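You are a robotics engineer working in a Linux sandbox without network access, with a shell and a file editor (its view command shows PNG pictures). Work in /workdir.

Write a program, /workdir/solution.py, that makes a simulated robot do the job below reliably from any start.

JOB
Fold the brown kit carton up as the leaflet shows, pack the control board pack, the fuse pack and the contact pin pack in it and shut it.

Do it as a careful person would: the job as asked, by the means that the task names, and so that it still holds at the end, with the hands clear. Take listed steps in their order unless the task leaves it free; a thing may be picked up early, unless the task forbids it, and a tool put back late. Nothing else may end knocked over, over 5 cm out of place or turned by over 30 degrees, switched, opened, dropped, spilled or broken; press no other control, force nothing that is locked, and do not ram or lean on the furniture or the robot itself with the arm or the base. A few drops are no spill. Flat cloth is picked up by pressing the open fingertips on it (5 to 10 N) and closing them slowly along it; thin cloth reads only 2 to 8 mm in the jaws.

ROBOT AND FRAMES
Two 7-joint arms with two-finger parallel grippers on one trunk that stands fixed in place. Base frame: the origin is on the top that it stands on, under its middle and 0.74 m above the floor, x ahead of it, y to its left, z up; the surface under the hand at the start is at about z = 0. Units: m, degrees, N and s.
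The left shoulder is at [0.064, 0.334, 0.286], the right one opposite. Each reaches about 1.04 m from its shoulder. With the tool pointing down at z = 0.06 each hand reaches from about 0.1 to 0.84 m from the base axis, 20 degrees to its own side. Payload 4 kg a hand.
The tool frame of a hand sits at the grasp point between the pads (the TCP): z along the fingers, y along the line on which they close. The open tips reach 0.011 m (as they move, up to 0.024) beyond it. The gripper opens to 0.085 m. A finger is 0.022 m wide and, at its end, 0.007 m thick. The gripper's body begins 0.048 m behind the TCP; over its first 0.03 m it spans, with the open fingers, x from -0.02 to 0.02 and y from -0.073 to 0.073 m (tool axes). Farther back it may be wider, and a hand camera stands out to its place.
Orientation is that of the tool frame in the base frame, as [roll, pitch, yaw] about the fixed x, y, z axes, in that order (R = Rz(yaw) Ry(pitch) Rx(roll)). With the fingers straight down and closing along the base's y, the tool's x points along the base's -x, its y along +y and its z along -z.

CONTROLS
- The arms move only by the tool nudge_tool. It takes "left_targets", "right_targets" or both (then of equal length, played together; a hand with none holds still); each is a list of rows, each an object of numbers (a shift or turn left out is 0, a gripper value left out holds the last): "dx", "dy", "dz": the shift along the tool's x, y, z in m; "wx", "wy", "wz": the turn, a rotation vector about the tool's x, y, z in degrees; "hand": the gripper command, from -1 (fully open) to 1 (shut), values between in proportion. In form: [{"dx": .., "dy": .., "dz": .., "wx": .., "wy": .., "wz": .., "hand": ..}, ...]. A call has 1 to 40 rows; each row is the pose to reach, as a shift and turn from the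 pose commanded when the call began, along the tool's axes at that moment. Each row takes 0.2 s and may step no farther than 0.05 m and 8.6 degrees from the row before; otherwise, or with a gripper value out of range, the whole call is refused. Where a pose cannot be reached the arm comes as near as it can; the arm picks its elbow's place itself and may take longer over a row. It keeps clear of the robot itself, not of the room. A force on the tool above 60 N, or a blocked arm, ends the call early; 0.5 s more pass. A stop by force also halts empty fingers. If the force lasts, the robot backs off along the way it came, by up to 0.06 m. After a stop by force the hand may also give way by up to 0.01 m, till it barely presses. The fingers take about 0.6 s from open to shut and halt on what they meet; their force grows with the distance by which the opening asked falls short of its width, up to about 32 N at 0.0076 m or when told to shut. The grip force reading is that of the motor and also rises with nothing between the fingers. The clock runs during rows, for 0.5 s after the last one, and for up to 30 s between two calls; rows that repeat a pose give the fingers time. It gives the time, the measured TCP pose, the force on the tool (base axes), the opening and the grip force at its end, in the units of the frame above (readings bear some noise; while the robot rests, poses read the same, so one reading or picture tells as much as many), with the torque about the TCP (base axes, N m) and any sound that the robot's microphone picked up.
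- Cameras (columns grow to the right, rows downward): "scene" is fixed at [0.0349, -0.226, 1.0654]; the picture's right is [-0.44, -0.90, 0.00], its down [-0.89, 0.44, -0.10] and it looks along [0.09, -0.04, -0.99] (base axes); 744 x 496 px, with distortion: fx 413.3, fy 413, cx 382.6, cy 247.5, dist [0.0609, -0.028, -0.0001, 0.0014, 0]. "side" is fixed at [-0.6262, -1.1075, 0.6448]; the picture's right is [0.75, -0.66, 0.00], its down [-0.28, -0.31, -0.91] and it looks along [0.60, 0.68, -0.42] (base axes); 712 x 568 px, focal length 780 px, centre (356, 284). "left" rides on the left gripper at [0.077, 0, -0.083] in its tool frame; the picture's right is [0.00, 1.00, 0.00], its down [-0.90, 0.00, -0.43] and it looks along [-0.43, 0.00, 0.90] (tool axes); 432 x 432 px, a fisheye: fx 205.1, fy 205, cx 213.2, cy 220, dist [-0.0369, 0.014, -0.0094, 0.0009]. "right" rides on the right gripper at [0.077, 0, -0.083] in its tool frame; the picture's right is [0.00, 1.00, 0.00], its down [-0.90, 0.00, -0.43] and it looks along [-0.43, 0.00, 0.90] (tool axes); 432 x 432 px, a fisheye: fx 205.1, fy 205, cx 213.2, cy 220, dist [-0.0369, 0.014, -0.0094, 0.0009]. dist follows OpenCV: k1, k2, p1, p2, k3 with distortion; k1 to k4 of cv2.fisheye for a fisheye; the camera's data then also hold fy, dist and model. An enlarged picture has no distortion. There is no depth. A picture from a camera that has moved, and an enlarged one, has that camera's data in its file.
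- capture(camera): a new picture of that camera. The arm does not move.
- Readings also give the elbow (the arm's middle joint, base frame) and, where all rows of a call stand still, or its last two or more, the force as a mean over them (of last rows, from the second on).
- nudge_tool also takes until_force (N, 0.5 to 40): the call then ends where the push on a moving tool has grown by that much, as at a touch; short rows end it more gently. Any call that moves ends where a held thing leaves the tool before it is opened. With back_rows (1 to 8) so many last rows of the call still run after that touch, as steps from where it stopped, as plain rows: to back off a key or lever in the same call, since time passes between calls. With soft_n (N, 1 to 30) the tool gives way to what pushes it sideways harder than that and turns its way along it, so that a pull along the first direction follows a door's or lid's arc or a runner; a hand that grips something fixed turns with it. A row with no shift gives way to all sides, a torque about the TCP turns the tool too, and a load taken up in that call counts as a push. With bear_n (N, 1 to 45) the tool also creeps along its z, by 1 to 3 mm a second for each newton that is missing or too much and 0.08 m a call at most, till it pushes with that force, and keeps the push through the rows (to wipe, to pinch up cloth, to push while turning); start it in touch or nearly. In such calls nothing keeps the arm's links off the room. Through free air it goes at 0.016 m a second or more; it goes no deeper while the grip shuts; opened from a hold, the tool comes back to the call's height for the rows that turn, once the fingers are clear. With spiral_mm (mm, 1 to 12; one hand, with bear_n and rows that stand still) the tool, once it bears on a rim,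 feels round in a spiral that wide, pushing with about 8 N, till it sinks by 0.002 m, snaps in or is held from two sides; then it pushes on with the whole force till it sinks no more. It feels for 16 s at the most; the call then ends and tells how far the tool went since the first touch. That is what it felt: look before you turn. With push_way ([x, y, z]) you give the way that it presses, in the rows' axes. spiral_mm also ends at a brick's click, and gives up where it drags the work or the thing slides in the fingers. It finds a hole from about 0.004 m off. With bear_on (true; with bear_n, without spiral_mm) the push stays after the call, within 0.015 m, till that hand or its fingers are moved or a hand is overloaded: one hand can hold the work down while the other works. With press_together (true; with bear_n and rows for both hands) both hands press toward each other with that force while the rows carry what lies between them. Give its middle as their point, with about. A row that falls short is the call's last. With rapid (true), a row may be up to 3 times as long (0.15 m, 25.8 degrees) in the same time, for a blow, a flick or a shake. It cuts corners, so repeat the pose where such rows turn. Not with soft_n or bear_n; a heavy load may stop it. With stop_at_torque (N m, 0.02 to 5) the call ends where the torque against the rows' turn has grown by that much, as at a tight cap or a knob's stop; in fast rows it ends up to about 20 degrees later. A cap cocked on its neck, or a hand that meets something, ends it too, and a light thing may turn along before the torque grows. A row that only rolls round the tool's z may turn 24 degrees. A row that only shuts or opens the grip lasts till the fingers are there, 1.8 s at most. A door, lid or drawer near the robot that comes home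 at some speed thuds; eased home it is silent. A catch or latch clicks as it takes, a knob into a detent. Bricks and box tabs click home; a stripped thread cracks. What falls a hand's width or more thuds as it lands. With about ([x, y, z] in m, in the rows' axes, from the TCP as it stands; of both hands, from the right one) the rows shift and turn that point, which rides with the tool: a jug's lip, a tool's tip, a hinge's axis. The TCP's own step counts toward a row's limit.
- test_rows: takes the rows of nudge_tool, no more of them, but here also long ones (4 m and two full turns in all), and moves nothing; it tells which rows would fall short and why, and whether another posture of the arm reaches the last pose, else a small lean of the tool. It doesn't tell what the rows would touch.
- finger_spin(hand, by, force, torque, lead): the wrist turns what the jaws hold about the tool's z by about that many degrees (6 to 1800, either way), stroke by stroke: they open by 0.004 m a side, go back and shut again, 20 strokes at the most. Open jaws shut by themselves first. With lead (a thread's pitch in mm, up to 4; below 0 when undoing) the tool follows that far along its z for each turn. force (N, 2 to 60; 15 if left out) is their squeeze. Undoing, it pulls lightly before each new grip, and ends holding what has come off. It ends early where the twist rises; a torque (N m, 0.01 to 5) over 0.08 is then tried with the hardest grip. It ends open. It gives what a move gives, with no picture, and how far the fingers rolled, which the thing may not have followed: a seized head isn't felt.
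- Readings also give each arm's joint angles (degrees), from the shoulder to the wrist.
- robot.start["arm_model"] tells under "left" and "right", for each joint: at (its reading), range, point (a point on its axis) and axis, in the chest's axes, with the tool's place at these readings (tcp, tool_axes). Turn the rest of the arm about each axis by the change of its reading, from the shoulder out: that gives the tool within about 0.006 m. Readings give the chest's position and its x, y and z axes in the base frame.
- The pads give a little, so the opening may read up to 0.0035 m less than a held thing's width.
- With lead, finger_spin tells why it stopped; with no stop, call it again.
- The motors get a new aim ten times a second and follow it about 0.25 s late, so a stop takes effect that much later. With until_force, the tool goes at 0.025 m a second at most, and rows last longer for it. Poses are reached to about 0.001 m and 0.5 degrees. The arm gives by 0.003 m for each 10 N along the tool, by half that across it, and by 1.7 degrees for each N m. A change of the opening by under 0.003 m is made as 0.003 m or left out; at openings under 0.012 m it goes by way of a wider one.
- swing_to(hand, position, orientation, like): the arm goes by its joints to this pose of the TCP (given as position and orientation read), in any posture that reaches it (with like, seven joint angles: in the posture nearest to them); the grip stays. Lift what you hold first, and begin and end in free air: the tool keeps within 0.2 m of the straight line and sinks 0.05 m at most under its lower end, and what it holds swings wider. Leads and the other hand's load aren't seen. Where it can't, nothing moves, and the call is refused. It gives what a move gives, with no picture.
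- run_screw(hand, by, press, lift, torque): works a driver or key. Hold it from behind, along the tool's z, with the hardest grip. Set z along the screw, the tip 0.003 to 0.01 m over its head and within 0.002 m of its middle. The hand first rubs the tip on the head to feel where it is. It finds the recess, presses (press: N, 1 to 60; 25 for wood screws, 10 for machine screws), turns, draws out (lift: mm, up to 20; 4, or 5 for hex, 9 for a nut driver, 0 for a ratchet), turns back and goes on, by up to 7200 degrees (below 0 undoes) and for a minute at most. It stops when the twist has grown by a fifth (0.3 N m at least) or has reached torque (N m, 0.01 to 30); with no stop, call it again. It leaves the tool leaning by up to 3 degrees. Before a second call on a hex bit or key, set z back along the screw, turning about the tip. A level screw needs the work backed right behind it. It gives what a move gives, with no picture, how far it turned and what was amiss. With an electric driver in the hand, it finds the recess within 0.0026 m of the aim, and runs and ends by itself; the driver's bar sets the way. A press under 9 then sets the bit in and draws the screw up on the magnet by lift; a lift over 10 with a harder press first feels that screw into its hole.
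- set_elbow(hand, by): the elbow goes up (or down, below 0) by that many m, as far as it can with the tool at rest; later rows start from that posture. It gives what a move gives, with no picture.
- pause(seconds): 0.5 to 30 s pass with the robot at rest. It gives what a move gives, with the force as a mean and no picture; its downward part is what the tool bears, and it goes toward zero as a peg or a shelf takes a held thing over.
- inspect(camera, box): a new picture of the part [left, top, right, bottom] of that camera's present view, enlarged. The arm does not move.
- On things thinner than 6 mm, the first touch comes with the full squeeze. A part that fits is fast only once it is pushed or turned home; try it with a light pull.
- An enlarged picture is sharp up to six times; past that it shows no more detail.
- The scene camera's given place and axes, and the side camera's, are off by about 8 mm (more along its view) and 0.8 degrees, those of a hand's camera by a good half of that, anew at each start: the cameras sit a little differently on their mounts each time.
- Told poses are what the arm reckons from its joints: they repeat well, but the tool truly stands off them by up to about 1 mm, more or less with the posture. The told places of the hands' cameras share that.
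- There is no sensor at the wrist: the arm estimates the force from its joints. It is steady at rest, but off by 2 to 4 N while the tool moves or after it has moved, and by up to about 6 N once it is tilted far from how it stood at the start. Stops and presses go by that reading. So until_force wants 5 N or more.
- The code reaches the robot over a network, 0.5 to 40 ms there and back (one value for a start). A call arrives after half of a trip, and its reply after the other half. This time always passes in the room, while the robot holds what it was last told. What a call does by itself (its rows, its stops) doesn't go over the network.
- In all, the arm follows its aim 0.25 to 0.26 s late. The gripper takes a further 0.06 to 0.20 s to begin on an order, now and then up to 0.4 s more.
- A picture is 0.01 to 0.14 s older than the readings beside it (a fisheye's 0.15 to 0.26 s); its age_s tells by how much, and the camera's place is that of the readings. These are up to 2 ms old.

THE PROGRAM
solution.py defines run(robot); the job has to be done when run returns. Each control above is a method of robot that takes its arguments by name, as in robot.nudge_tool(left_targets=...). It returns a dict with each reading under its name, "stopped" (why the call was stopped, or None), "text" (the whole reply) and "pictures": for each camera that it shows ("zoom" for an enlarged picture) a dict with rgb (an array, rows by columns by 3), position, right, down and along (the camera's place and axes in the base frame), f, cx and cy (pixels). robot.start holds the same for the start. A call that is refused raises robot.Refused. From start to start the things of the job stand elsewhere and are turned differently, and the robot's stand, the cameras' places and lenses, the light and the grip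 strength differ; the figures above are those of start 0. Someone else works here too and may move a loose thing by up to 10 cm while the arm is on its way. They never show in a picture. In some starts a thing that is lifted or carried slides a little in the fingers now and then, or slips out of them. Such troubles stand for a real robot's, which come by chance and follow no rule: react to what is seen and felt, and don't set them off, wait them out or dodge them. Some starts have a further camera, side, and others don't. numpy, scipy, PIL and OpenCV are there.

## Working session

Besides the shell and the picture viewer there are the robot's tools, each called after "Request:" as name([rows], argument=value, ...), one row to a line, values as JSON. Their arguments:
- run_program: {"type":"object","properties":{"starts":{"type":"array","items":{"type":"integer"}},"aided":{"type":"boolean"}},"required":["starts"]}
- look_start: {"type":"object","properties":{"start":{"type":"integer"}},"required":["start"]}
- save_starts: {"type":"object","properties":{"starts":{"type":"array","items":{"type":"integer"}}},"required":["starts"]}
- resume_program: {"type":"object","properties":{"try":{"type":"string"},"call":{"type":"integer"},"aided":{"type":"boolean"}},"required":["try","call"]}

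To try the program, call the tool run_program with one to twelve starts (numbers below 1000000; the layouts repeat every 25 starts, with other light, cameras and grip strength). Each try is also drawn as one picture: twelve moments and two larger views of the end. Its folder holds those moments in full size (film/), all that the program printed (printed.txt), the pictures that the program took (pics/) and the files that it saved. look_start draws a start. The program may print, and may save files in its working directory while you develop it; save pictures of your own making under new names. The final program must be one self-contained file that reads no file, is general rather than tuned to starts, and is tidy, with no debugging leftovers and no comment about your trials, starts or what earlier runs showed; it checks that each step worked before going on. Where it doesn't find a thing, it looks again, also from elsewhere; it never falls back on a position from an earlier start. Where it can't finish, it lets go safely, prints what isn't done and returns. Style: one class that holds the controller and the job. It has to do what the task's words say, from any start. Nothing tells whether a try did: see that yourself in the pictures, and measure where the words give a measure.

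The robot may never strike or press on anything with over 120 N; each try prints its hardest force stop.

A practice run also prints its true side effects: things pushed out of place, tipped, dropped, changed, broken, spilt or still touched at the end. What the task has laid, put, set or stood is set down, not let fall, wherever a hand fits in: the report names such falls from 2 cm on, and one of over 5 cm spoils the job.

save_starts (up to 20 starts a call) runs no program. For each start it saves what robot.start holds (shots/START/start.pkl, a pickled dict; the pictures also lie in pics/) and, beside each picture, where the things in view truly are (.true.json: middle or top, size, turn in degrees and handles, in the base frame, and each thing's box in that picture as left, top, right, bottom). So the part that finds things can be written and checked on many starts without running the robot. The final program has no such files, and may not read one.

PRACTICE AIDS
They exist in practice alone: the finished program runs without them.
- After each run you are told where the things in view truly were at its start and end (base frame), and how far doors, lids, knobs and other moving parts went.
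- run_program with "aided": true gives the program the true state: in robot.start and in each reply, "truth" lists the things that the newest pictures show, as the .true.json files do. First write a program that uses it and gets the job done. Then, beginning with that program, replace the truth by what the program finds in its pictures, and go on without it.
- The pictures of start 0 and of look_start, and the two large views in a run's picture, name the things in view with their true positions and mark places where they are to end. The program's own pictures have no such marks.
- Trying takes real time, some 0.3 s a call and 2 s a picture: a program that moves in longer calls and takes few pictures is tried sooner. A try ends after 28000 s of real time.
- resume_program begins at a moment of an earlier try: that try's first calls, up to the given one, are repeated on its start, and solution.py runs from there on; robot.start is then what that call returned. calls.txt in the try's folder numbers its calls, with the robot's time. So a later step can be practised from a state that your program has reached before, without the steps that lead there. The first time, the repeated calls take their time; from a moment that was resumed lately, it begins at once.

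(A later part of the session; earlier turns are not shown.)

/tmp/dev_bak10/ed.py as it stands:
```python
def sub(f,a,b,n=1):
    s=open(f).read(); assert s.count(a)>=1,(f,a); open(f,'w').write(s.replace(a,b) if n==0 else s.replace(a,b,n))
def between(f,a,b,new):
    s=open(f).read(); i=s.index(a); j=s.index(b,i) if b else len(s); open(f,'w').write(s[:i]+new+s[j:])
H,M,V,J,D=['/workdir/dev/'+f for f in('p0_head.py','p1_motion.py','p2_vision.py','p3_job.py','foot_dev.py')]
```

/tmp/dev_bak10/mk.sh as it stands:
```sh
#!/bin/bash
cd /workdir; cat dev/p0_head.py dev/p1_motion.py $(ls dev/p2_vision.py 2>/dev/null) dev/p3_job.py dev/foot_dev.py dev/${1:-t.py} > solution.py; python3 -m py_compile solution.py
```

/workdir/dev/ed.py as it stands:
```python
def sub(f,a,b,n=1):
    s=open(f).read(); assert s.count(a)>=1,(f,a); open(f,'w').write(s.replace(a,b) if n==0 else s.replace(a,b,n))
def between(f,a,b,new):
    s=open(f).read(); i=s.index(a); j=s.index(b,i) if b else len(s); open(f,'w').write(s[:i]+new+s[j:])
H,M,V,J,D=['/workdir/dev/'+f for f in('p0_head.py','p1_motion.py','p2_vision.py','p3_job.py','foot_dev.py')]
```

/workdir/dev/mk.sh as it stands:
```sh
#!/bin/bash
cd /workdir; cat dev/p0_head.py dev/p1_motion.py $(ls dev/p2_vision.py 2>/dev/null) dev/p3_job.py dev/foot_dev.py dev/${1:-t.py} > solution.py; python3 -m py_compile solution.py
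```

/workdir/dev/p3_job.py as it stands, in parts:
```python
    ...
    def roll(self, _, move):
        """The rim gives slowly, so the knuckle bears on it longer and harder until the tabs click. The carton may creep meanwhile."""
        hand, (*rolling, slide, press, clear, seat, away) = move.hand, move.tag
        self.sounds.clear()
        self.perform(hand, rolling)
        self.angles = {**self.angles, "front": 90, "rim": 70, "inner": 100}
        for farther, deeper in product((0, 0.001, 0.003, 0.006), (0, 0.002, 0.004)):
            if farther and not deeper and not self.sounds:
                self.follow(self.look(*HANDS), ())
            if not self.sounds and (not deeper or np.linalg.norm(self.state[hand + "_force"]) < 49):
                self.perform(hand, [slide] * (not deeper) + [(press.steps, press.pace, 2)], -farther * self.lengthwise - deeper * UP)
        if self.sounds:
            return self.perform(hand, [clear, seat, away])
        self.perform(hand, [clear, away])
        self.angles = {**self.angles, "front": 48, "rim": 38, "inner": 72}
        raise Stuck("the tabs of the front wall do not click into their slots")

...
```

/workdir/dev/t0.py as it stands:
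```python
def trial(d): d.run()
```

```bash
cd /workdir/dev; cat > /tmp/e.py <<'E'
from ed import *
sub(J,"product((0, 0.001, 0.003, 0.006), (0, 0.002, 0.004))","product((0, 0.002, 0.005, 0.008), (0, 0.002, 0.004))")
E
PYTHONPATH=. python3 /tmp/e.py; ./mk.sh t0.py; export OMP_NUM_THREADS=1 OPENBLAS_NUM_THREADS=1; (timeout 280 python3 fake.py '[10,0]' > /tmp/f1.txt 2>&1 &); timeout 280 python3 fake.py '[20,6]' > /tmp/f2.txt 2>&1; sleep 5; tail -n 12 /tmp/f1.txt /tmp/f2.txt | cut -c1-250
```

```text
==> /tmp/f1.txt <==
#225 t359 c50 station flap [0.195 0.025] -12 
#286 t449 c60 station far wing [0.18  0.025] -21 
#318 t498 c72 station back [ 0.27  -0.005] -21 
#344 t533 c80 station lid [ 0.21  -0.055] 0 
#366 t565 c87 low route 0.32 None [ 0.17 -0.57] [ 0.18 -0.04]
#375 t577 c87 packed board [-35. -13.]
#386 t589 c94 low route 0.32 None [-0.01 -0.6 ] [ 0.25 -0.1 ]
#395 t602 c94 packed fuse [33. 45.]
#411 t623 c95 packed pin [ 37. -20.]
leaflet [ 0.241 -0.154]
 fs:2.3 ns:2.6 ffe:1.5 fbe:3.8 nfe:1.7 nbe:1.9 i:2.5 i:2.8 f:1.0 r:3.8 f:5.6 nw:1.3 fw:3.3 b:2.3 l:5.0
#462 t713 c98 END

==> /tmp/f2.txt <==
#111 t165 c37 station near front ear [0.15  0.035] 0 
#137 t202 c44 station near back ear [ 0.21  -0.045] 0 
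#246 t366 c56 station near wing [0.225 0.025] 0 
#279 t413 c63 station far wing [0.165 0.075] 0 
#316 t468 c78 station back [ 0.24  -0.165] 0 
#336 t493 c80 aside pin [ 0.32 -0.57]
#383 t558 c87 packed board [-35. -13.]
#402 t582 c93 aside fuse [0.23 0.  ]
#417 t601 c94 packed fuse [33. 45.]
#434 t622 c98 packed pin [ 37. -20.]
 fs:2.8 ns:3.0 ffe:4.0 fbe:1.3 nfe:1.7 nbe:1.5 i:1.9 i:0.8 f:0.4 r:2.9 f:3.9 nw:3.3 fw:3.9 b:2.6 l:3.0
#461 t668 c99 END
```

Request:
run_program(starts=[110,120,106,114,104,105,150,102,108,111,113,122], aided=true)

```text
start 110: the program ran to its end; ended at 1651 s after 1035 calls; force stops 0; side effects: none; picture: runs/081_start110/film.png
truly, at the start (base frame, m): brown kit carton middle [0.034, -0.142, 0.002], turned -177.0 degrees; control board pack middle [0.175, -0.568, 0.01], turned 13.0 degrees; brown kit carton inside top [0.034, -0.144, 0.003], turned -177.0 degrees; fuse pack middle [-0.006, -0.602, 0.009], turned -30.0 degrees; contact pin pack middle [0.001, 0.183, 0.009], turned -53.0 degrees; leaflet middle [0.329, -0.131, 0.133], turned -93.0 degrees; tape dispenser middle [0.43, -0.73, 0.036], turned -80.0 degrees; brown kit carton left side middle [0.149, -0.136, 0.002], turned to 0.0 degrees (shut 90.0, open 0.0); brown kit carton left front ear middle [0.144, -0.034, 0.002], turned to -0.0 degrees (shut 90.0, open 0.0); clipboard middle [0.36, 0.23, 0.009], turned -87.0 degrees; brown kit carton left back ear middle [0.154, -0.236, 0.002], turned to 0.0 degrees (shut 90.0, open 0.0)
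truly, at the end (base frame, m): brown kit carton middle [0.132, -0.127, 0.002], turned -180.0 degrees; control board pack middle [0.099, -0.112, 0.013], turned 90.0 degrees; brown kit carton inside top [0.132, -0.129, 0.003], turned -180.0 degrees; fuse pack middle [0.167, -0.175, 0.012], turned 0.0 degrees; contact pin pack middle [0.17, -0.105, 0.012], turned -90.0 degrees; clipboard middle [0.364, 0.239, 0.009], turned -90.0 degrees; leaflet middle [0.324, -0.131, 0.133], turned -92.0 degrees; brown kit carton lid middle [0.132, -0.134, 0.046], turned to 95.0 degrees (shut 90.0, open 0.0); brown kit carton back wall middle [0.132, -0.205, 0.026], turned to 87.5 degrees (shut 90.0, open 0.0); brown kit carton left lid wing middle [0.218, -0.132, 0.028], turned to 93.4 degrees (shut 90.0, open 0.0); brown kit carton left side middle [0.224, -0.127, 0.026], turned to 89.7 degrees (shut 90.0, open 0.0); brown kit carton right back ear middle [0.068, -0.2, 0.026], turned to 89.4 degrees (shut 90.0, open 0.0); brown kit carton wall top middle [0.132, -0.053, 0.05], turned to 84.0 degrees (shut 90.0, open 0.0); brown kit carton right lid wing middle [0.045, -0.132, 0.028], turned to 90.1 degrees (shut 90.0, open 0.0); brown kit carton left front ear middle [0.195, -0.053, 0.026], turned to 89.6 degrees (shut 90.0, open 0.0); brown kit carton inner wall middle [0.132, -0.057, 0.027], turned to 95.1 degrees (shut 90.0, open 0.0)
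truly, parts that move: brown kit carton left side turns from 90 (shut) to 0 (open) degrees: 0 at the start, 0 to 155.5 on the way, 89.7 at the end; brown kit carton left front ear turns from 90 (shut) to 0 (open) degrees: -0 at the start, -61.1 to 145.7 on the way, 89.6 at the end; brown kit carton left back ear turns from 90 (shut) to 0 (open) degrees: 0 at the start, -61.1 to 145 on the way, 89.6 at the end; brown kit carton inner wall turns from 90 (shut) to 0 (open) degrees: 0 at the start, 0 to 126.3 on the way, 95.1 at the end; brown kit carton wall top turns from 90 (shut) to 0 (open) degrees: -0 at the start, -0.3 to 85.3 on the way, 84 at the end; brown kit carton front wall turns from 90 (shut) to 0 (open) degrees: -0 at the start, -0.5 to 90.6 on the way, 89.4 at the end; brown kit carton left lid wing turns from 90 (shut) to 0 (open) degrees: 0 at the start, 0 to 159.7 on the way, 93.4 at the end; brown kit carton back wall turns from 90 (shut) to 0 (open) degrees: -0 at the start, -3.7 to 90.5 on the way, 87.5 at the end

start 120: the program ran to its end; ended at 1532 s after 951 calls; force stops 0; side effects: none; picture: runs/081_start120/film.png
truly, at the start (base frame, m): brown kit carton middle [0.087, -0.152, 0.002], turned 176.0 degrees; control board pack middle [0.275, -0.539, 0.01], turned -115.0 degrees; brown kit carton inside top [0.087, -0.153, 0.003], turned 176.0 degrees; fuse pack middle [0.118, -0.592, 0.009], turned -72.0 degrees; contact pin pack middle [0.071, 0.189, 0.009], turned -36.0 degrees; tape dispenser middle [0.48, -0.68, 0.036], turned -80.0 degrees; leaflet middle [0.349, -0.143, 0.133], turned -83.0 degrees; brown kit carton left front ear middle [0.209, -0.057, 0.002], turned to -0.0 degrees (shut 90.0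, open 0.0); brown kit carton left side middle [0.203, -0.159, 0.002], turned to 0.0 degrees (shut 90.0, open 0.0); brown kit carton left back ear middle [0.196, -0.259, 0.002], turned to 0.0 degrees (shut 90.0, open 0.0); brown kit carton front wall middle [0.093, -0.051, 0.002], turned to -0.0 degrees (shut 90.0, open 0.0); brown kit carton wall top middle [0.095, -0.024, 0.002], turned to -0.0 degrees (shut 90.0, open 0.0); brown kit carton inner wall middle [0.097, 0.003, 0.002], turned to 0.0 degrees (shut 90.0, open 0.0); brown kit carton left lid wing middle [0.18, -0.357, 0.002], turned to 0.0 degrees (shut 90.0, open 0.0)
truly, at the end (base frame, m): brown kit carton middle [0.136, 0.115, 0.002], turned 168.0 degrees; control board pack middle [0.103, 0.137, 0.013], turned -102.0 degrees; brown kit carton inside top [0.136, 0.114, 0.003], turned 168.0 degrees; fuse pack middle [0.157, 0.064, 0.012], turned -12.0 degrees; contact pin pack middle [0.175, 0.128, 0.012], turned -102.0 degrees; brown kit carton left side middle [0.226, 0.096, 0.026], turned to 89.6 degrees (shut 90.0, open 0.0); brown kit carton left lid wing middle [0.218, 0.092, 0.028], turned to 96.6 degrees (shut 90.0, open 0.0); brown kit carton left front ear middle [0.213, 0.174, 0.026], turned to 89.6 degrees (shut 90.0, open 0.0); leaflet middle [0.345, -0.146, 0.133], turned -81.0 degrees; brown kit carton wall top middle [0.152, 0.187, 0.05], turned to 84.6 degrees (shut 90.0, open 0.0); brown kit carton lid middle [0.135, 0.108, 0.047], turned to 94.7 degrees (shut 90.0, open 0.0); clipboard middle [0.413, 0.286, 0.009], turned -88.0 degrees; brown kit carton inner wall middle [0.151, 0.183, 0.027], turned to 94.5 degrees (shut 90.0, open 0.0); brown kit carton front wall middle [0.153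, 0.19, 0.026], turned to 89.4 degrees (shut 90.0, open 0.0); brown kit carton lid flap middle [0.15, 0.179, 0.024], turned to 85.0 degrees (shut 90.0, open 0.0); brown kit carton left back ear middle [0.184, 0.03, 0.026], turned to 89.4 degrees (shut 90.0, open 0.0)
truly, parts that move: brown kit carton left front ear turns from 90 (shut) to 0 (open) degrees: -0 at the start, -59.5 to 145.6 on the way, 89.6 at the end; brown kit carton left side turns from 90 (shut) to 0 (open) degrees: 0 at the start, 0 to 155 on the way, 89.6 at the end; brown kit carton left back ear turns from 90 (shut) to 0 (open) degrees: 0 at the start, -59.5 to 144.6 on the way, 89.4 at the end; brown kit carton front wall turns from 90 (shut) to 0 (open) degrees: -0 at the start, -2.9 to 90.5 on the way, 89.4 at the end; brown kit carton wall top turns from 90 (shut) to 0 (open) degrees: -0 at the start, -0.3 to 85.6 on the way, 84.6 at the end; brown kit carton inner wall turns from 90 (shut) to 0 (open) degrees: 0 at the start, 0 to 126.2 on the way, 94.5 at the end; brown kit carton left lid wing turns from 90 (shut) to 0 (open) degrees: 0 at the start, 0 to 164.9 on the way, 96.6 at the end; brown kit carton back wall turns from 90 (shut) to 0 (open) degrees: -0 at the start, -4.4 to 90.5 on the way, 87.5 at the end

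start 106: the program ran to its end; ended at 1359 s after 862 calls; force stops 0; side effects: none; picture: runs/081_start106/film.png
truly, at the start (base frame, m): brown kit carton middle [0.15, -0.149, 0.002], turned 171.0 degrees; control board pack middle [0.15, -0.666, 0.01], turned -56.0 degrees; brown kit carton inside top [0.15, -0.151, 0.003], turned 171.0 degrees; fuse pack middle [0.079, -0.548, 0.009], turned -89.0 degrees; contact pin pack middle [0.102, 0.176, 0.009], turned -7.0 degrees; leaflet middle [0.465, -0.23, 0.133], turned -90.0 degrees; brown kit carton left front ear middle [0.281, -0.067, 0.002], turned to -0.0 degrees (shut 90.0, open 0.0); brown kit carton left side middle [0.264, -0.168, 0.002], turned to 0.0 degrees (shut 90.0, open 0.0); brown kit carton wall top middle [0.171, -0.023, 0.002], turned to -0.0 degrees (shut 90.0, open 0.0); brown kit carton inner wall middle [0.176, 0.004, 0.002], turned to 0.0 degrees (shut 90.0, open 0.0); brown kit carton front wall middle [0.167, -0.05, 0.002], turned to -0.0 degrees (shut 90.0, open 0.0); brown kit carton left back ear middle [0.248, -0.267, 0.002], turned to 0.0 degrees (shut 90.0, open 0.0); clipboard middle [0.46, 0.23, 0.009], turned -87.0 degrees
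truly, at the end (base frame, m): brown kit carton middle [0.241, -0.117, 0.002], turned -179.0 degrees; control board pack middle [0.205, -0.103, 0.013], turned 91.0 degrees; brown kit carton inside top [0.241, -0.119, 0.003], turned -179.0 degrees; fuse pack middle [0.275, -0.164, 0.012], turned 1.0 degrees; contact pin pack middle [0.277, -0.097, 0.012], turned -89.0 degrees; brown kit carton wall top middle [0.24, -0.044, 0.05], turned to 88.2 degrees (shut 90.0, open 0.0); brown kit carton lid middle [0.241, -0.124, 0.048], turned to 93.3 degrees (shut 90.0, open 0.0); brown kit carton left front ear middle [0.302, -0.043, 0.026], turned to 89.6 degrees (shut 90.0, open 0.0); brown kit carton front wall middle [0.239, -0.04, 0.026], turned to 89.4 degrees (shut 90.0, open 0.0); brown kit carton inner wall middle [0.24, -0.047, 0.026], turned to 91.0 degrees (shut 90.0, open 0.0); brown kit carton back wall middle [0.242, -0.194, 0.026], turned to 88.2 degrees (shut 90.0, open 0.0); brown kit carton lid flap middle [0.24, -0.052, 0.026], turned to 86.6 degrees (shut 90.0, open 0.0); brown kit carton left back ear middle [0.307, -0.19, 0.026], turned to 89.5 degrees (shut 90.0, open 0.0); brown kit carton left lid wing middle [0.328, -0.12, 0.029], turned to 89.6 degrees (shut 90.0, open 0.0); brown kit carton right back ear middle [0.177, -0.192, 0.026], turned to 89.5 degrees (shut 90.0, open 0.0); brown kit carton left side middle [0.332, -0.116, 0.026], turned to 89.4 degrees (shut 90.0, open 0.0)
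truly, parts that move: brown kit carton left front ear turns from 90 (shut) to 0 (open) degrees: -0 at the start, -58.5 to 142.9 on the way, 89.6 at the end; brown kit carton left side turns from 90 (shut) to 0 (open) degrees: 0 at the start, 0 to 154.7 on the way, 89.4 at the end; brown kit carton wall top turns from 90 (shut) to 0 (open) degrees: -0 at the start, -0 to 89 on the way, 88.2 at the end; brown kit carton inner wall turns from 90 (shut) to 0 (open) degrees: 0 at the start, 0 to 115.6 on the way, 91 at the end; brown kit carton front wall turns from 90 (shut) to 0 (open) degrees: -0 at the start, -3.9 to 90.6 on the way, 89.4 at the end; brown kit carton left back ear turns from 90 (shut) to 0 (open) degrees: 0 at the start, -58.4 to 145.2 on the way, 89.5 at the end; brown kit carton right front ear turns from 90 (shut) to 0 (open) degrees: -0 at the start, -54.4 to 138.2 on the way, 89.6 at the end; brown kit carton back wall turns from 90 (shut) to 0 (open) degrees: -0 at the start, -4.3 to 90.5 on the way, 88.2 at the end

start 114: the program ran to its end; ended at 1210 s after 741 calls; force stops 0; side effects: none; picture: runs/081_start114/film.png
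truly, at the start (base frame, m): brown kit carton middle [0.109, 0.172, 0.002], turned -14.0 degrees; control board pack middle [0.103, 0.686, 0.01], turned -178.0 degrees; brown kit carton inside top [0.109, 0.174, 0.003], turned -14.0 degrees; fuse pack middle [0.251, 0.509, 0.009], turned 12.0 degrees; contact pin pack middle [0.281, 0.031, 0.009], turned 92.0 degrees; brown kit carton right front ear middle [0.196, 0.045, 0.002], turned to -0.0 degrees (shut 90.0, open 0.0); brown kit carton right side middle [0.221, 0.144, 0.002], turned to 0.0 degrees (shut 90.0, open 0.0); brown kit carton right back ear middle [0.246, 0.241, 0.002], turned to 0.0 degrees (shut 90.0, open 0.0); brown kit carton lid flap middle [0.18, 0.451, 0.002], turned to 0.0 degrees (shut 90.0, open 0.0); brown kit carton front wall middle [0.084, 0.075, 0.002], turned to -0.0 degrees (shut 90.0, open 0.0); brown kit carton wall top middle [0.078, 0.048, 0.002], turned to -0.0 degrees (shut 90.0, open 0.0); brown kit carton right lid wing middle [0.26, 0.34, 0.002], turned to 0.0 degrees (shut 90.0, open 0.0); brown kit carton inner wall middle [0.071, 0.022, 0.002], turned to 0.0 degrees (shut 90.0, open 0.0); brown kit carton back wall middle [0.134, 0.27, 0.002], turned to -0.0 degrees (shut 90.0, open 0.0)
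truly, at the end (base frame, m): brown kit carton middle [0.245, 0.154, 0.002], turned -2.0 degrees; control board pack middle [0.21, 0.142, 0.013], turned 88.0 degrees; brown kit carton inside top [0.245, 0.156, 0.003], turned -2.0 degrees; fuse pack middle [0.284, 0.197, 0.012], turned -2.0 degrees; contact pin pack middle [0.282, 0.132, 0.012], turned 88.0 degrees; brown kit carton wall top middle [0.243, 0.081, 0.05], turned to 86.1 degrees (shut 90.0, open 0.0); brown kit carton lid middle [0.245, 0.161, 0.048], turned to 93.9 degrees (shut 90.0, open 0.0); brown kit carton front wall middle [0.243, 0.078, 0.026], turned to 89.4 degrees (shut 90.0, open 0.0); brown kit carton back wall middle [0.248, 0.232, 0.026], turned to 87.5 degrees (shut 90.0, open 0.0); brown kit carton right front ear middle [0.305, 0.079, 0.026], turned to 89.6 degrees (shut 90.0, open 0.0); brown kit carton inner wall middle [0.243, 0.085, 0.026], turned to 93.0 degrees (shut 90.0, open 0.0); brown kit carton lid flap middle [0.243, 0.089, 0.026], turned to 85.8 degrees (shut 90.0, open 0.0); brown kit carton right back ear middle [0.312, 0.226, 0.026], turned to 89.5 degrees (shut 90.0, open 0.0); brown kit carton right lid wing middle [0.332, 0.156, 0.029], turned to 89.4 degrees (shut 90.0, open 0.0); brown kit carton left back ear middle [0.183, 0.23, 0.026], turned to 89.4 degrees (shut 90.0, open 0.0); brown kit carton right side middle [0.337, 0.151, 0.026], turned to 89.5 degrees (shut 90.0, open 0.0)
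truly, parts that move: brown kit carton right front ear turns from 90 (shut) to 0 (open) degrees: -0 at the start, -49 to 143 on the way, 89.6 at the end; brown kit carton right side turns from 90 (shut) to 0 (open) degrees: 0 at the start, 0 to 152 on the way, 89.5 at the end; brown kit carton right back ear turns from 90 (shut) to 0 (open) degrees: 0 at the start, -48.9 to 145.6 on the way, 89.5 at the end; brown kit carton lid flap turns from 90 (shut) to 0 (open) degrees: 0 at the start, 0 to 104.4 on the way, 85.8 at the end; brown kit carton front wall turns from 90 (shut) to 0 (open) degrees: -0 at the start, -0.8 to 90.5 on the way, 89.4 at the end; brown kit carton wall top turns from 90 (shut) to 0 (open) degrees: -0 at the start, -0 to 88 on the way, 86.1 at the end; brown kit carton right lid wing turns from 90 (shut) to 0 (open) degrees: 0 at the start, -1.4 to 161.9 on the way, 89.4 at the end; brown kit carton inner wall turns from 90 (shut) to 0 (open) degrees: 0 at the start, 0 to 117.1 on the way, 93 at the end

start 104: the program ran to its end; ended at 1324 s after 847 calls; force stops 0; side effects: none; picture: runs/081_start104/film.png
truly, at the start (base frame, m): brown kit carton middle [0.196, 0.115, 0.002], turned -168.0 degrees; control board pack middle [0.173, -0.288, 0.01], turned 99.0 degrees; brown kit carton inside top [0.196, 0.114, 0.003], turned -168.0 degrees; fuse pack middle [0.02, -0.162, 0.009], turned -122.0 degrees; contact pin pack middle [0.188, 0.455, 0.009], turned 101.0 degrees; brown kit carton left lid wing middle [0.341, -0.057, 0.002], turned to 0.0 degrees (shut 90.0, open 0.0); leaflet middle [0.468, 0.193, 0.133], turned -94.0 degrees; brown kit carton left back ear middle [0.33, 0.042, 0.002], turned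 to 0.0 degrees (shut 90.0, open 0.0); clipboard middle [0.46, 0.63, 0.009], turned -87.0 degrees; brown kit carton lid middle [0.238, -0.076, 0.002], turned to 0.0 degrees (shut 90.0, open 0.0); brown kit carton back wall middle [0.218, 0.017, 0.002], turned to -0.0 degrees (shut 90.0, open 0.0); brown kit carton lid flap middle [0.257, -0.165, 0.002], turned to 0.0 degrees (shut 90.0, open 0.0); brown kit carton left side middle [0.309, 0.14, 0.002], turned to 0.0 degrees (shut 90.0, open 0.0); brown kit carton right lid wing middle [0.136, -0.102, 0.002], turned to 0.0 degrees (shut 90.0, open 0.0); brown kit carton left front ear middle [0.287, 0.24, 0.002], turned to -0.0 degrees (shut 90.0, open 0.0); brown kit carton right back ear middle [0.105, -0.007, 0.002], turned to 0.0 degrees (shut 90.0, open 0.0)
truly, at the end (base frame, m): brown kit carton middle [0.24, -0.154, 0.002], turned -179.0 degrees; brown kit carton inside top [0.24, -0.156, 0.003], turned -179.0 degrees; contact pin pack middle [0.278, -0.133, 0.012], turned -89.0 degrees; brown kit carton wall top middle [0.239, -0.081, 0.05], turned to 84.3 degrees (shut 90.0, open 0.0); brown kit carton lid middle [0.24, -0.161, 0.048], turned to 94.0 degrees (shut 90.0, open 0.0); brown kit carton front wall middle [0.239, -0.078, 0.026], turned to 89.4 degrees (shut 90.0, open 0.0); brown kit carton left front ear middle [0.301, -0.08, 0.026], turned to 89.6 degrees (shut 90.0, open 0.0); brown kit carton inner wall middle [0.239, -0.085, 0.027], turned to 94.8 degrees (shut 90.0, open 0.0); brown kit carton back wall middle [0.241, -0.232, 0.026], turned to 87.5 degrees (shut 90.0, open 0.0); brown kit carton lid flap middle [0.239, -0.089, 0.026], turned to 85.7 degrees (shut 90.0, open 0.0); brown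 kit carton left back ear middle [0.305, -0.227, 0.026], turned to 89.5 degrees (shut 90.0, open 0.0); brown kit carton left lid wing middle [0.327, -0.158, 0.029], turned to 90.2 degrees (shut 90.0, open 0.0); brown kit carton right back ear middle [0.176, -0.229, 0.026], turned to 89.5 degrees (shut 90.0, open 0.0); brown kit carton left side middle [0.331, -0.153, 0.026], turned to 89.5 degrees (shut 90.0, open 0.0); brown kit carton right lid wing middle [0.155, -0.16, 0.029], turned to 96.0 degrees (shut 90.0, open 0.0); brown kit carton right side middle [0.148, -0.156, 0.026], turned to 89.5 degrees (shut 90.0, open 0.0)
truly, parts that move: brown kit carton left lid wing turns from 90 (shut) to 0 (open) degrees: 0 at the start, 0 to 163.6 on the way, 90.2 at the end; brown kit carton left back ear turns from 90 (shut) to 0 (open) degrees: 0 at the start, -60.6 to 145.7 on the way, 89.5 at the end; brown kit carton lid turns from 90 (shut) to 0 (open) degrees: 0 at the start, -0.5 to 94 on the way, 94 at the end; brown kit carton back wall turns from 90 (shut) to 0 (open) degrees: -0 at the start, -6.1 to 90.5 on the way, 87.5 at the end; brown kit carton lid flap turns from 90 (shut) to 0 (open) degrees: 0 at the start, 0 to 105.1 on the way, 85.7 at the end; brown kit carton left side turns from 90 (shut) to 0 (open) degrees: 0 at the start, 0 to 155.3 on the way, 89.5 at the end; brown kit carton right lid wing turns from 90 (shut) to 0 (open) degrees: 0 at the start, 0 to 163.4 on the way, 96 at the end; brown kit carton left front ear turns from 90 (shut) to 0 (open) degrees: -0 at the start, -60.7 to 143.7 on the way, 89.6 at the end

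start 105: the program ran to its end; ended at 1122 s after 684 calls; force stops 0; side effects: none; picture: runs/081_start105/film.png
truly, at the start (base frame, m): brown kit carton middle [0.224, -0.134, 0.002], turned -3.0 degrees; control board pack middle [0.197, 0.263, 0.01], turned 39.0 degrees; brown kit carton inside top [0.224, -0.132, 0.003], turned -3.0 degrees; fuse pack middle [0.318, 0.268, 0.009], turned -61.0 degrees; contact pin pack middle [0.278, -0.442, 0.009], turned 5.0 degrees; brown kit carton right lid wing middle [0.34, 0.059, 0.002], turned to 0.0 degrees (shut 90.0, open 0.0); brown kit carton right back ear middle [0.344, -0.04, 0.002], turned to 0.0 degrees (shut 90.0, open 0.0); brown kit carton right front ear middle [0.333, -0.243, 0.002], turned to -0.0 degrees (shut 90.0, open 0.0); brown kit carton lid middle [0.234, 0.062, 0.002], turned to 0.0 degrees (shut 90.0, open 0.0); brown kit carton lid flap middle [0.239, 0.153, 0.002], turned to 0.0 degrees (shut 90.0, open 0.0); brown kit carton right side middle [0.339, -0.14, 0.002], turned to 0.0 degrees (shut 90.0, open 0.0); brown kit carton back wall middle [0.229, -0.033, 0.002], turned to -0.0 degrees (shut 90.0, open 0.0); brown kit carton wall top middle [0.217, -0.262, 0.002], turned to -0.0 degrees (shut 90.0, open 0.0); brown kit carton front wall middle [0.218, -0.235, 0.002], turned to -0.0 degrees (shut 90.0, open 0.0); brown kit carton inner wall middle [0.215, -0.289, 0.002], turned to 0.0 degrees (shut 90.0, open 0.0); brown kit carton left lid wing middle [0.129, 0.071, 0.002], turned to 0.0 degrees (shut 90.0, open 0.0)
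truly, at the end (base frame, m): brown kit carton middle [0.243, 0.073, 0.002], turned -1.0 degrees; control board pack middle [0.207, 0.061, 0.013], turned -91.0 degrees; brown kit carton inside top [0.243, 0.075, 0.003], turned -1.0 degrees; fuse pack middle [0.277, 0.12, 0.012], turned 180.0 degrees; contact pin pack middle [0.28, 0.054, 0.012], turned 89.0 degrees; brown kit carton wall top middle [0.242, 0.0, 0.049], turned to 91.6 degrees (shut 90.0, open 0.0); brown kit carton lid middle [0.243, 0.08, 0.048], turned to 93.9 degrees (shut 90.0, open 0.0); brown kit carton front wall middle [0.242, -0.003, 0.026], turned to 89.4 degrees (shut 90.0, open 0.0); brown kit carton right front ear middle [0.304, -0.001, 0.026], turned to 89.6 degrees (shut 90.0, open 0.0); brown kit carton inner wall middle [0.242, 0.004, 0.026], turned to 87.6 degrees (shut 90.0, open 0.0); brown kit carton back wall middle [0.244, 0.151, 0.026], turned to 87.5 degrees (shut 90.0, open 0.0); brown kit carton lid flap middle [0.242, 0.008, 0.026], turned to 85.7 degrees (shut 90.0, open 0.0); brown kit carton right back ear middle [0.308, 0.146, 0.026], turned to 89.4 degrees (shut 90.0, open 0.0); brown kit carton right lid wing middle [0.33, 0.077, 0.029], turned to 90.4 degrees (shut 90.0, open 0.0); brown kit carton left back ear middle [0.179, 0.148, 0.026], turned to 89.4 degrees (shut 90.0, open 0.0); brown kit carton right side middle [0.334, 0.072, 0.026], turned to 89.5 degrees (shut 90.0, open 0.0)
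truly, parts that move: brown kit carton right lid wing turns from 90 (shut) to 0 (open) degrees: 0 at the start, 0 to 160.5 on the way, 90.4 at the end; brown kit carton right back ear turns from 90 (shut) to 0 (open) degrees: 0 at the start, -53.6 to 145.2 on the way, 89.4 at the end; brown kit carton right front ear turns from 90 (shut) to 0 (open) degrees: -0 at the start, -53.7 to 144.9 on the way, 89.6 at the end; brown kit carton lid turns from 90 (shut) to 0 (open) degrees: 0 at the start, -0.5 to 93.9 on the way, 93.9 at the end; brown kit carton lid flap turns from 90 (shut) to 0 (open) degrees: 0 at the start, 0 to 107 on the way, 85.7 at the end; brown kit carton right side turns from 90 (shut) to 0 (open) degrees: 0 at the start, 0 to 153.3 on the way, 89.5 at the end; brown kit carton back wall turns from 90 (shut) to 0 (open) degrees: -0 at the start, -4 to 90.5 on the way, 87.5 at the end; brown kit carton wall top turns from 90 (shut) to 0 (open) degrees: -0 at the start, -0 to 92.2 on the way, 91.6 at the end

start 150: the program ran to its end; ended at 1753 s after 1145 calls; force stops 0; side effects: none; picture: runs/081_start150/film.png
truly, at the start (base frame, m): brown kit carton middle [0.041, -0.162, 0.002], turned 162.0 degrees; control board pack middle [0.078, -0.583, 0.01], turned 160.0 degrees; brown kit carton inside top [0.041, -0.163, 0.003], turned 162.0 degrees; fuse pack middle [0.21, -0.624, 0.009], turned -76.0 degrees; contact pin pack middle [0.181, 0.044, 0.009], turned -155.0 degrees; leaflet middle [0.388, -0.327, 0.133], turned -109.0 degrees; clipboard middle [0.46, 0.23, 0.009], turned -87.0 degrees; tape dispenser middle [0.53, -0.73, 0.036], turned -80.0 degrees
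truly, at the end (base frame, m): brown kit carton middle [0.195, 0.082, 0.002], turned -178.0 degrees; control board pack middle [0.161, 0.095, 0.013], turned -88.0 degrees; brown kit carton inside top [0.195, 0.08, 0.003], turned -178.0 degrees; fuse pack middle [0.231, 0.037, 0.012], turned 2.0 degrees; contact pin pack middle [0.233, 0.103, 0.012], turned -88.0 degrees; brown kit carton wall top middle [0.193, 0.155, 0.05], turned to 88.8 degrees (shut 90.0, open 0.0); brown kit carton lid middle [0.195, 0.074, 0.048], turned to 93.8 degrees (shut 90.0, open 0.0); brown kit carton left front ear middle [0.255, 0.157, 0.026], turned to 89.6 degrees (shut 90.0, open 0.0); brown kit carton front wall middle [0.193, 0.158, 0.026], turned to 89.4 degrees (shut 90.0, open 0.0); brown kit carton back wall middle [0.198, 0.004, 0.026], turned to 87.5 degrees (shut 90.0, open 0.0); brown kit carton inner wall middle [0.193, 0.151, 0.026], turned to 90.3 degrees (shut 90.0, open 0.0); brown kit carton lid flap middle [0.193, 0.147, 0.027], turned to 85.9 degrees (shut 90.0, open 0.0); brown kit carton left back ear middle [0.262, 0.01, 0.026], turned to 89.4 degrees (shut 90.0, open 0.0); brown kit carton left lid wing middle [0.281, 0.08, 0.03], turned to 95.4 degrees (shut 90.0, open 0.0); brown kit carton left side middle [0.287, 0.084, 0.026], turned to 89.4 degrees (shut 90.0, open 0.0); brown kit carton right back ear middle [0.133, 0.006, 0.026], turned to 89.4 degrees (shut 90.0, open 0.0)
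truly, parts that move: brown kit carton left front ear turns from 90 (shut) to 0 (open) degrees: -0 at the start, -62.9 to 145.7 on the way, 89.6 at the end; brown kit carton left side turns from 90 (shut) to 0 (open) degrees: 0 at the start, 0 to 156 on the way, 89.4 at the end; brown kit carton left back ear turns from 90 (shut) to 0 (open) degrees: 0 at the start, -62.9 to 144.7 on the way, 89.4 at the end; brown kit carton back wall turns from 90 (shut) to 0 (open) degrees: -0 at the start, -8.2 to 90.5 on the way, 87.5 at the end; brown kit carton front wall turns from 90 (shut) to 0 (open) degrees: -0 at the start, -0.4 to 90.6 on the way, 89.4 at the end; brown kit carton wall top turns from 90 (shut) to 0 (open) degrees: -0 at the start, -0 to 89.9 on the way, 88.8 at the end; brown kit carton left lid wing turns from 90 (shut) to 0 (open) degrees: 0 at the start, 0 to 163.1 on the way, 95.4 at the end; brown kit carton inner wall turns from 90 (shut) to 0 (open) degrees: -0 at the start, -0 to 115.6 on the way, 90.3 at the end

start 102: the program ran to its end; ended at 1440 s after 894 calls; force stops 0; side effects: none; picture: runs/081_start102/film.png
truly, at the start (base frame, m): brown kit carton middle [0.137, -0.155, 0.002], turned 174.0 degrees; control board pack middle [0.081, -0.558, 0.01], turned 154.0 degrees; brown kit carton inside top [0.137, -0.157, 0.003], turned 174.0 degrees; fuse pack middle [0.184, -0.591, 0.009], turned 45.0 degrees; contact pin pack middle [0.139, 0.141, 0.009], turned -156.0 degrees; leaflet middle [0.431, -0.336, 0.133], turned -94.0 degrees; brown kit carton left front ear middle [0.262, -0.065, 0.002], turned to -0.0 degrees (shut 90.0, open 0.0); brown kit carton left side middle [0.252, -0.167,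 0.002], turned to 0.0 degrees (shut 90.0, open 0.0); brown kit carton left back ear middle [0.242, -0.266, 0.002], turned to 0.0 degrees (shut 90.0, open 0.0); brown kit carton front wall middle [0.147, -0.055, 0.002], turned to -0.0 degrees (shut 90.0, open 0.0); brown kit carton wall top middle [0.149, -0.028, 0.002], turned to -0.0 degrees (shut 90.0, open 0.0); brown kit carton inner wall middle [0.152, -0.001, 0.002], turned to 0.0 degrees (shut 90.0, open 0.0); brown kit carton lid flap middle [0.109, -0.441, 0.002], turned to 0.0 degrees (shut 90.0, open 0.0); clipboard middle [0.46, 0.23, 0.009], turned -87.0 degrees; brown kit carton left lid wing middle [0.222, -0.364, 0.002], turned to 0.0 degrees (shut 90.0, open 0.0); brown kit carton back wall middle [0.127, -0.256, 0.002], turned to -0.0 degrees (shut 90.0, open 0.0)
truly, at the end (base frame, m): brown kit carton middle [0.241, -0.113, 0.002], turned -179.0 degrees; control board pack middle [0.205, -0.103, 0.013], turned -88.0 degrees; brown kit carton inside top [0.241, -0.115, 0.003], turned -179.0 degrees; contact pin pack middle [0.278, -0.092, 0.012], turned 92.0 degrees; leaflet middle [0.427, -0.333, 0.133], turned -93.0 degrees; brown kit carton left side middle [0.333, -0.111, 0.026], turned to 89.4 degrees (shut 90.0, open 0.0); brown kit carton left lid wing middle [0.328, -0.115, 0.03], turned to 90.4 degrees (shut 90.0, open 0.0); brown kit carton left front ear middle [0.302, -0.038, 0.026], turned to 89.6 degrees (shut 90.0, open 0.0); brown kit carton left back ear middle [0.308, -0.185, 0.026], turned to 89.4 degrees (shut 90.0, open 0.0); brown kit carton wall top middle [0.239, -0.039, 0.05], turned to 87.1 degrees (shut 90.0, open 0.0); brown kit carton lid middle [0.241, -0.12,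 0.048], turned to 93.6 degrees (shut 90.0, open 0.0); brown kit carton back wall middle [0.243, -0.191, 0.026], turned to 87.4 degrees (shut 90.0, open 0.0); brown kit carton lid flap middle [0.239, -0.048, 0.027], turned to 86.1 degrees (shut 90.0, open 0.0); brown kit carton inner wall middle [0.239, -0.043, 0.026], turned to 92.1 degrees (shut 90.0, open 0.0); brown kit carton front wall middle [0.239, -0.036, 0.026], turned to 89.4 degrees (shut 90.0, open 0.0); brown kit carton right back ear middle [0.178, -0.188, 0.026], turned to 89.4 degrees (shut 90.0, open 0.0)
truly, parts that move: brown kit carton left front ear turns from 90 (shut) to 0 (open) degrees: -0 at the start, -51.6 to 143.9 on the way, 89.6 at the end; brown kit carton left side turns from 90 (shut) to 0 (open) degrees: 0 at the start, 0 to 152.7 on the way, 89.4 at the end; brown kit carton left back ear turns from 90 (shut) to 0 (open) degrees: 0 at the start, -51.6 to 145.1 on the way, 89.4 at the end; brown kit carton front wall turns from 90 (shut) to 0 (open) degrees: -0 at the start, -2.5 to 90.6 on the way, 89.4 at the end; brown kit carton wall top turns from 90 (shut) to 0 (open) degrees: -0 at the start, -0.2 to 88.7 on the way, 87.1 at the end; brown kit carton inner wall turns from 90 (shut) to 0 (open) degrees: 0 at the start, 0 to 124.2 on the way, 92.1 at the end; brown kit carton lid flap turns from 90 (shut) to 0 (open) degrees: 0 at the start, 0 to 107.1 on the way, 86.1 at the end; brown kit carton left lid wing turns from 90 (shut) to 0 (open) degrees: 0 at the start, 0 to 165.2 on the way, 90.4 at the end

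start 108: the program ran to its end; ended at 1488 s after 945 calls; force stops 0; side effects: kit right side is still touched; picture: runs/081_start108/film.png
truly, at the start (base frame, m): brown kit carton middle [0.102, -0.155, 0.002], turned -174.0 degrees; control board pack middle [0.27, -0.575, 0.01], turned 112.0 degrees; brown kit carton inside top [0.102, -0.157, 0.003], turned -174.0 degrees; fuse pack middle [0.045, -0.641, 0.009], turned -130.0 degrees; contact pin pack middle [0.229, 0.116, 0.009], turned 93.0 degrees; tape dispenser middle [0.53, -0.73, 0.036], turned -80.0 degrees; leaflet middle [0.386, -0.165, 0.133], turned -77.0 degrees; clipboard middle [0.46, 0.23, 0.009], turned -87.0 degrees
truly, at the end (base frame, m): brown kit carton middle [0.143, -0.008, 0.002], turned -180.0 degrees; control board pack middle [0.109, 0.003, 0.013], turned -90.0 degrees; brown kit carton inside top [0.143, -0.01, 0.003], turned -180.0 degrees; fuse pack middle [0.177, -0.054, 0.012], turned 180.0 degrees; contact pin pack middle [0.181, 0.011, 0.012], turned 90.0 degrees; leaflet middle [0.379, -0.163, 0.133], turned -76.0 degrees; brown kit carton left side middle [0.235, -0.008, 0.026], turned to 89.6 degrees (shut 90.0, open 0.0); brown kit carton left lid wing middle [0.228, -0.012, 0.029], turned to 95.2 degrees (shut 90.0, open 0.0); clipboard middle [0.46, 0.23, 0.009], turned -87.0 degrees; brown kit carton wall top middle [0.143, 0.066, 0.05], turned to 83.0 degrees (shut 90.0, open 0.0); brown kit carton front wall middle [0.143, 0.069, 0.026], turned to 89.4 degrees (shut 90.0, open 0.0); brown kit carton inner wall middle [0.143, 0.062, 0.027], turned to 96.1 degrees (shut 90.0, open 0.0); brown kit carton lid flap middle [0.143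, 0.057, 0.025], turned to 85.1 degrees (shut 90.0, open 0.0); brown kit carton lid middle [0.143, -0.015, 0.047], turned to 94.6 degrees (shut 90.0, open 0.0); brown kit carton left back ear middle [0.208, -0.081, 0.026], turned to 89.4 degrees (shut 90.0, open 0.0); brown kit carton back wall middle [0.143, -0.086, 0.026], turned to 87.5 degrees (shut 90.0, open 0.0)
truly, parts that move: brown kit carton left lid wing turns from 90 (shut) to 0 (open) degrees: 0 at the start, 0 to 162.7 on the way, 95.2 at the end; brown kit carton left back ear turns from 90 (shut) to 0 (open) degrees: 0 at the start, -60.6 to 145.5 on the way, 89.4 at the end; brown kit carton left side turns from 90 (shut) to 0 (open) degrees: 0 at the start, 0 to 155.3 on the way, 89.6 at the end; brown kit carton left front ear turns from 90 (shut) to 0 (open) degrees: -0 at the start, -60.6 to 146.2 on the way, 89.6 at the end; brown kit carton back wall turns from 90 (shut) to 0 (open) degrees: -0 at the start, -3.8 to 90.5 on the way, 87.5 at the end; brown kit carton lid turns from 90 (shut) to 0 (open) degrees: 0 at the start, -10.8 to 94.6 on the way, 94.6 at the end; brown kit carton front wall turns from 90 (shut) to 0 (open) degrees: -0 at the start, -2.1 to 90.6 on the way, 89.4 at the end; brown kit carton wall top turns from 90 (shut) to 0 (open) degrees: -0 at the start, -0 to 84.4 on the way, 83 at the end

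start 111: the program ran to its end; ended at 1441 s after 896 calls; force stops 0; side effects: none; picture: runs/081_start111/film.png
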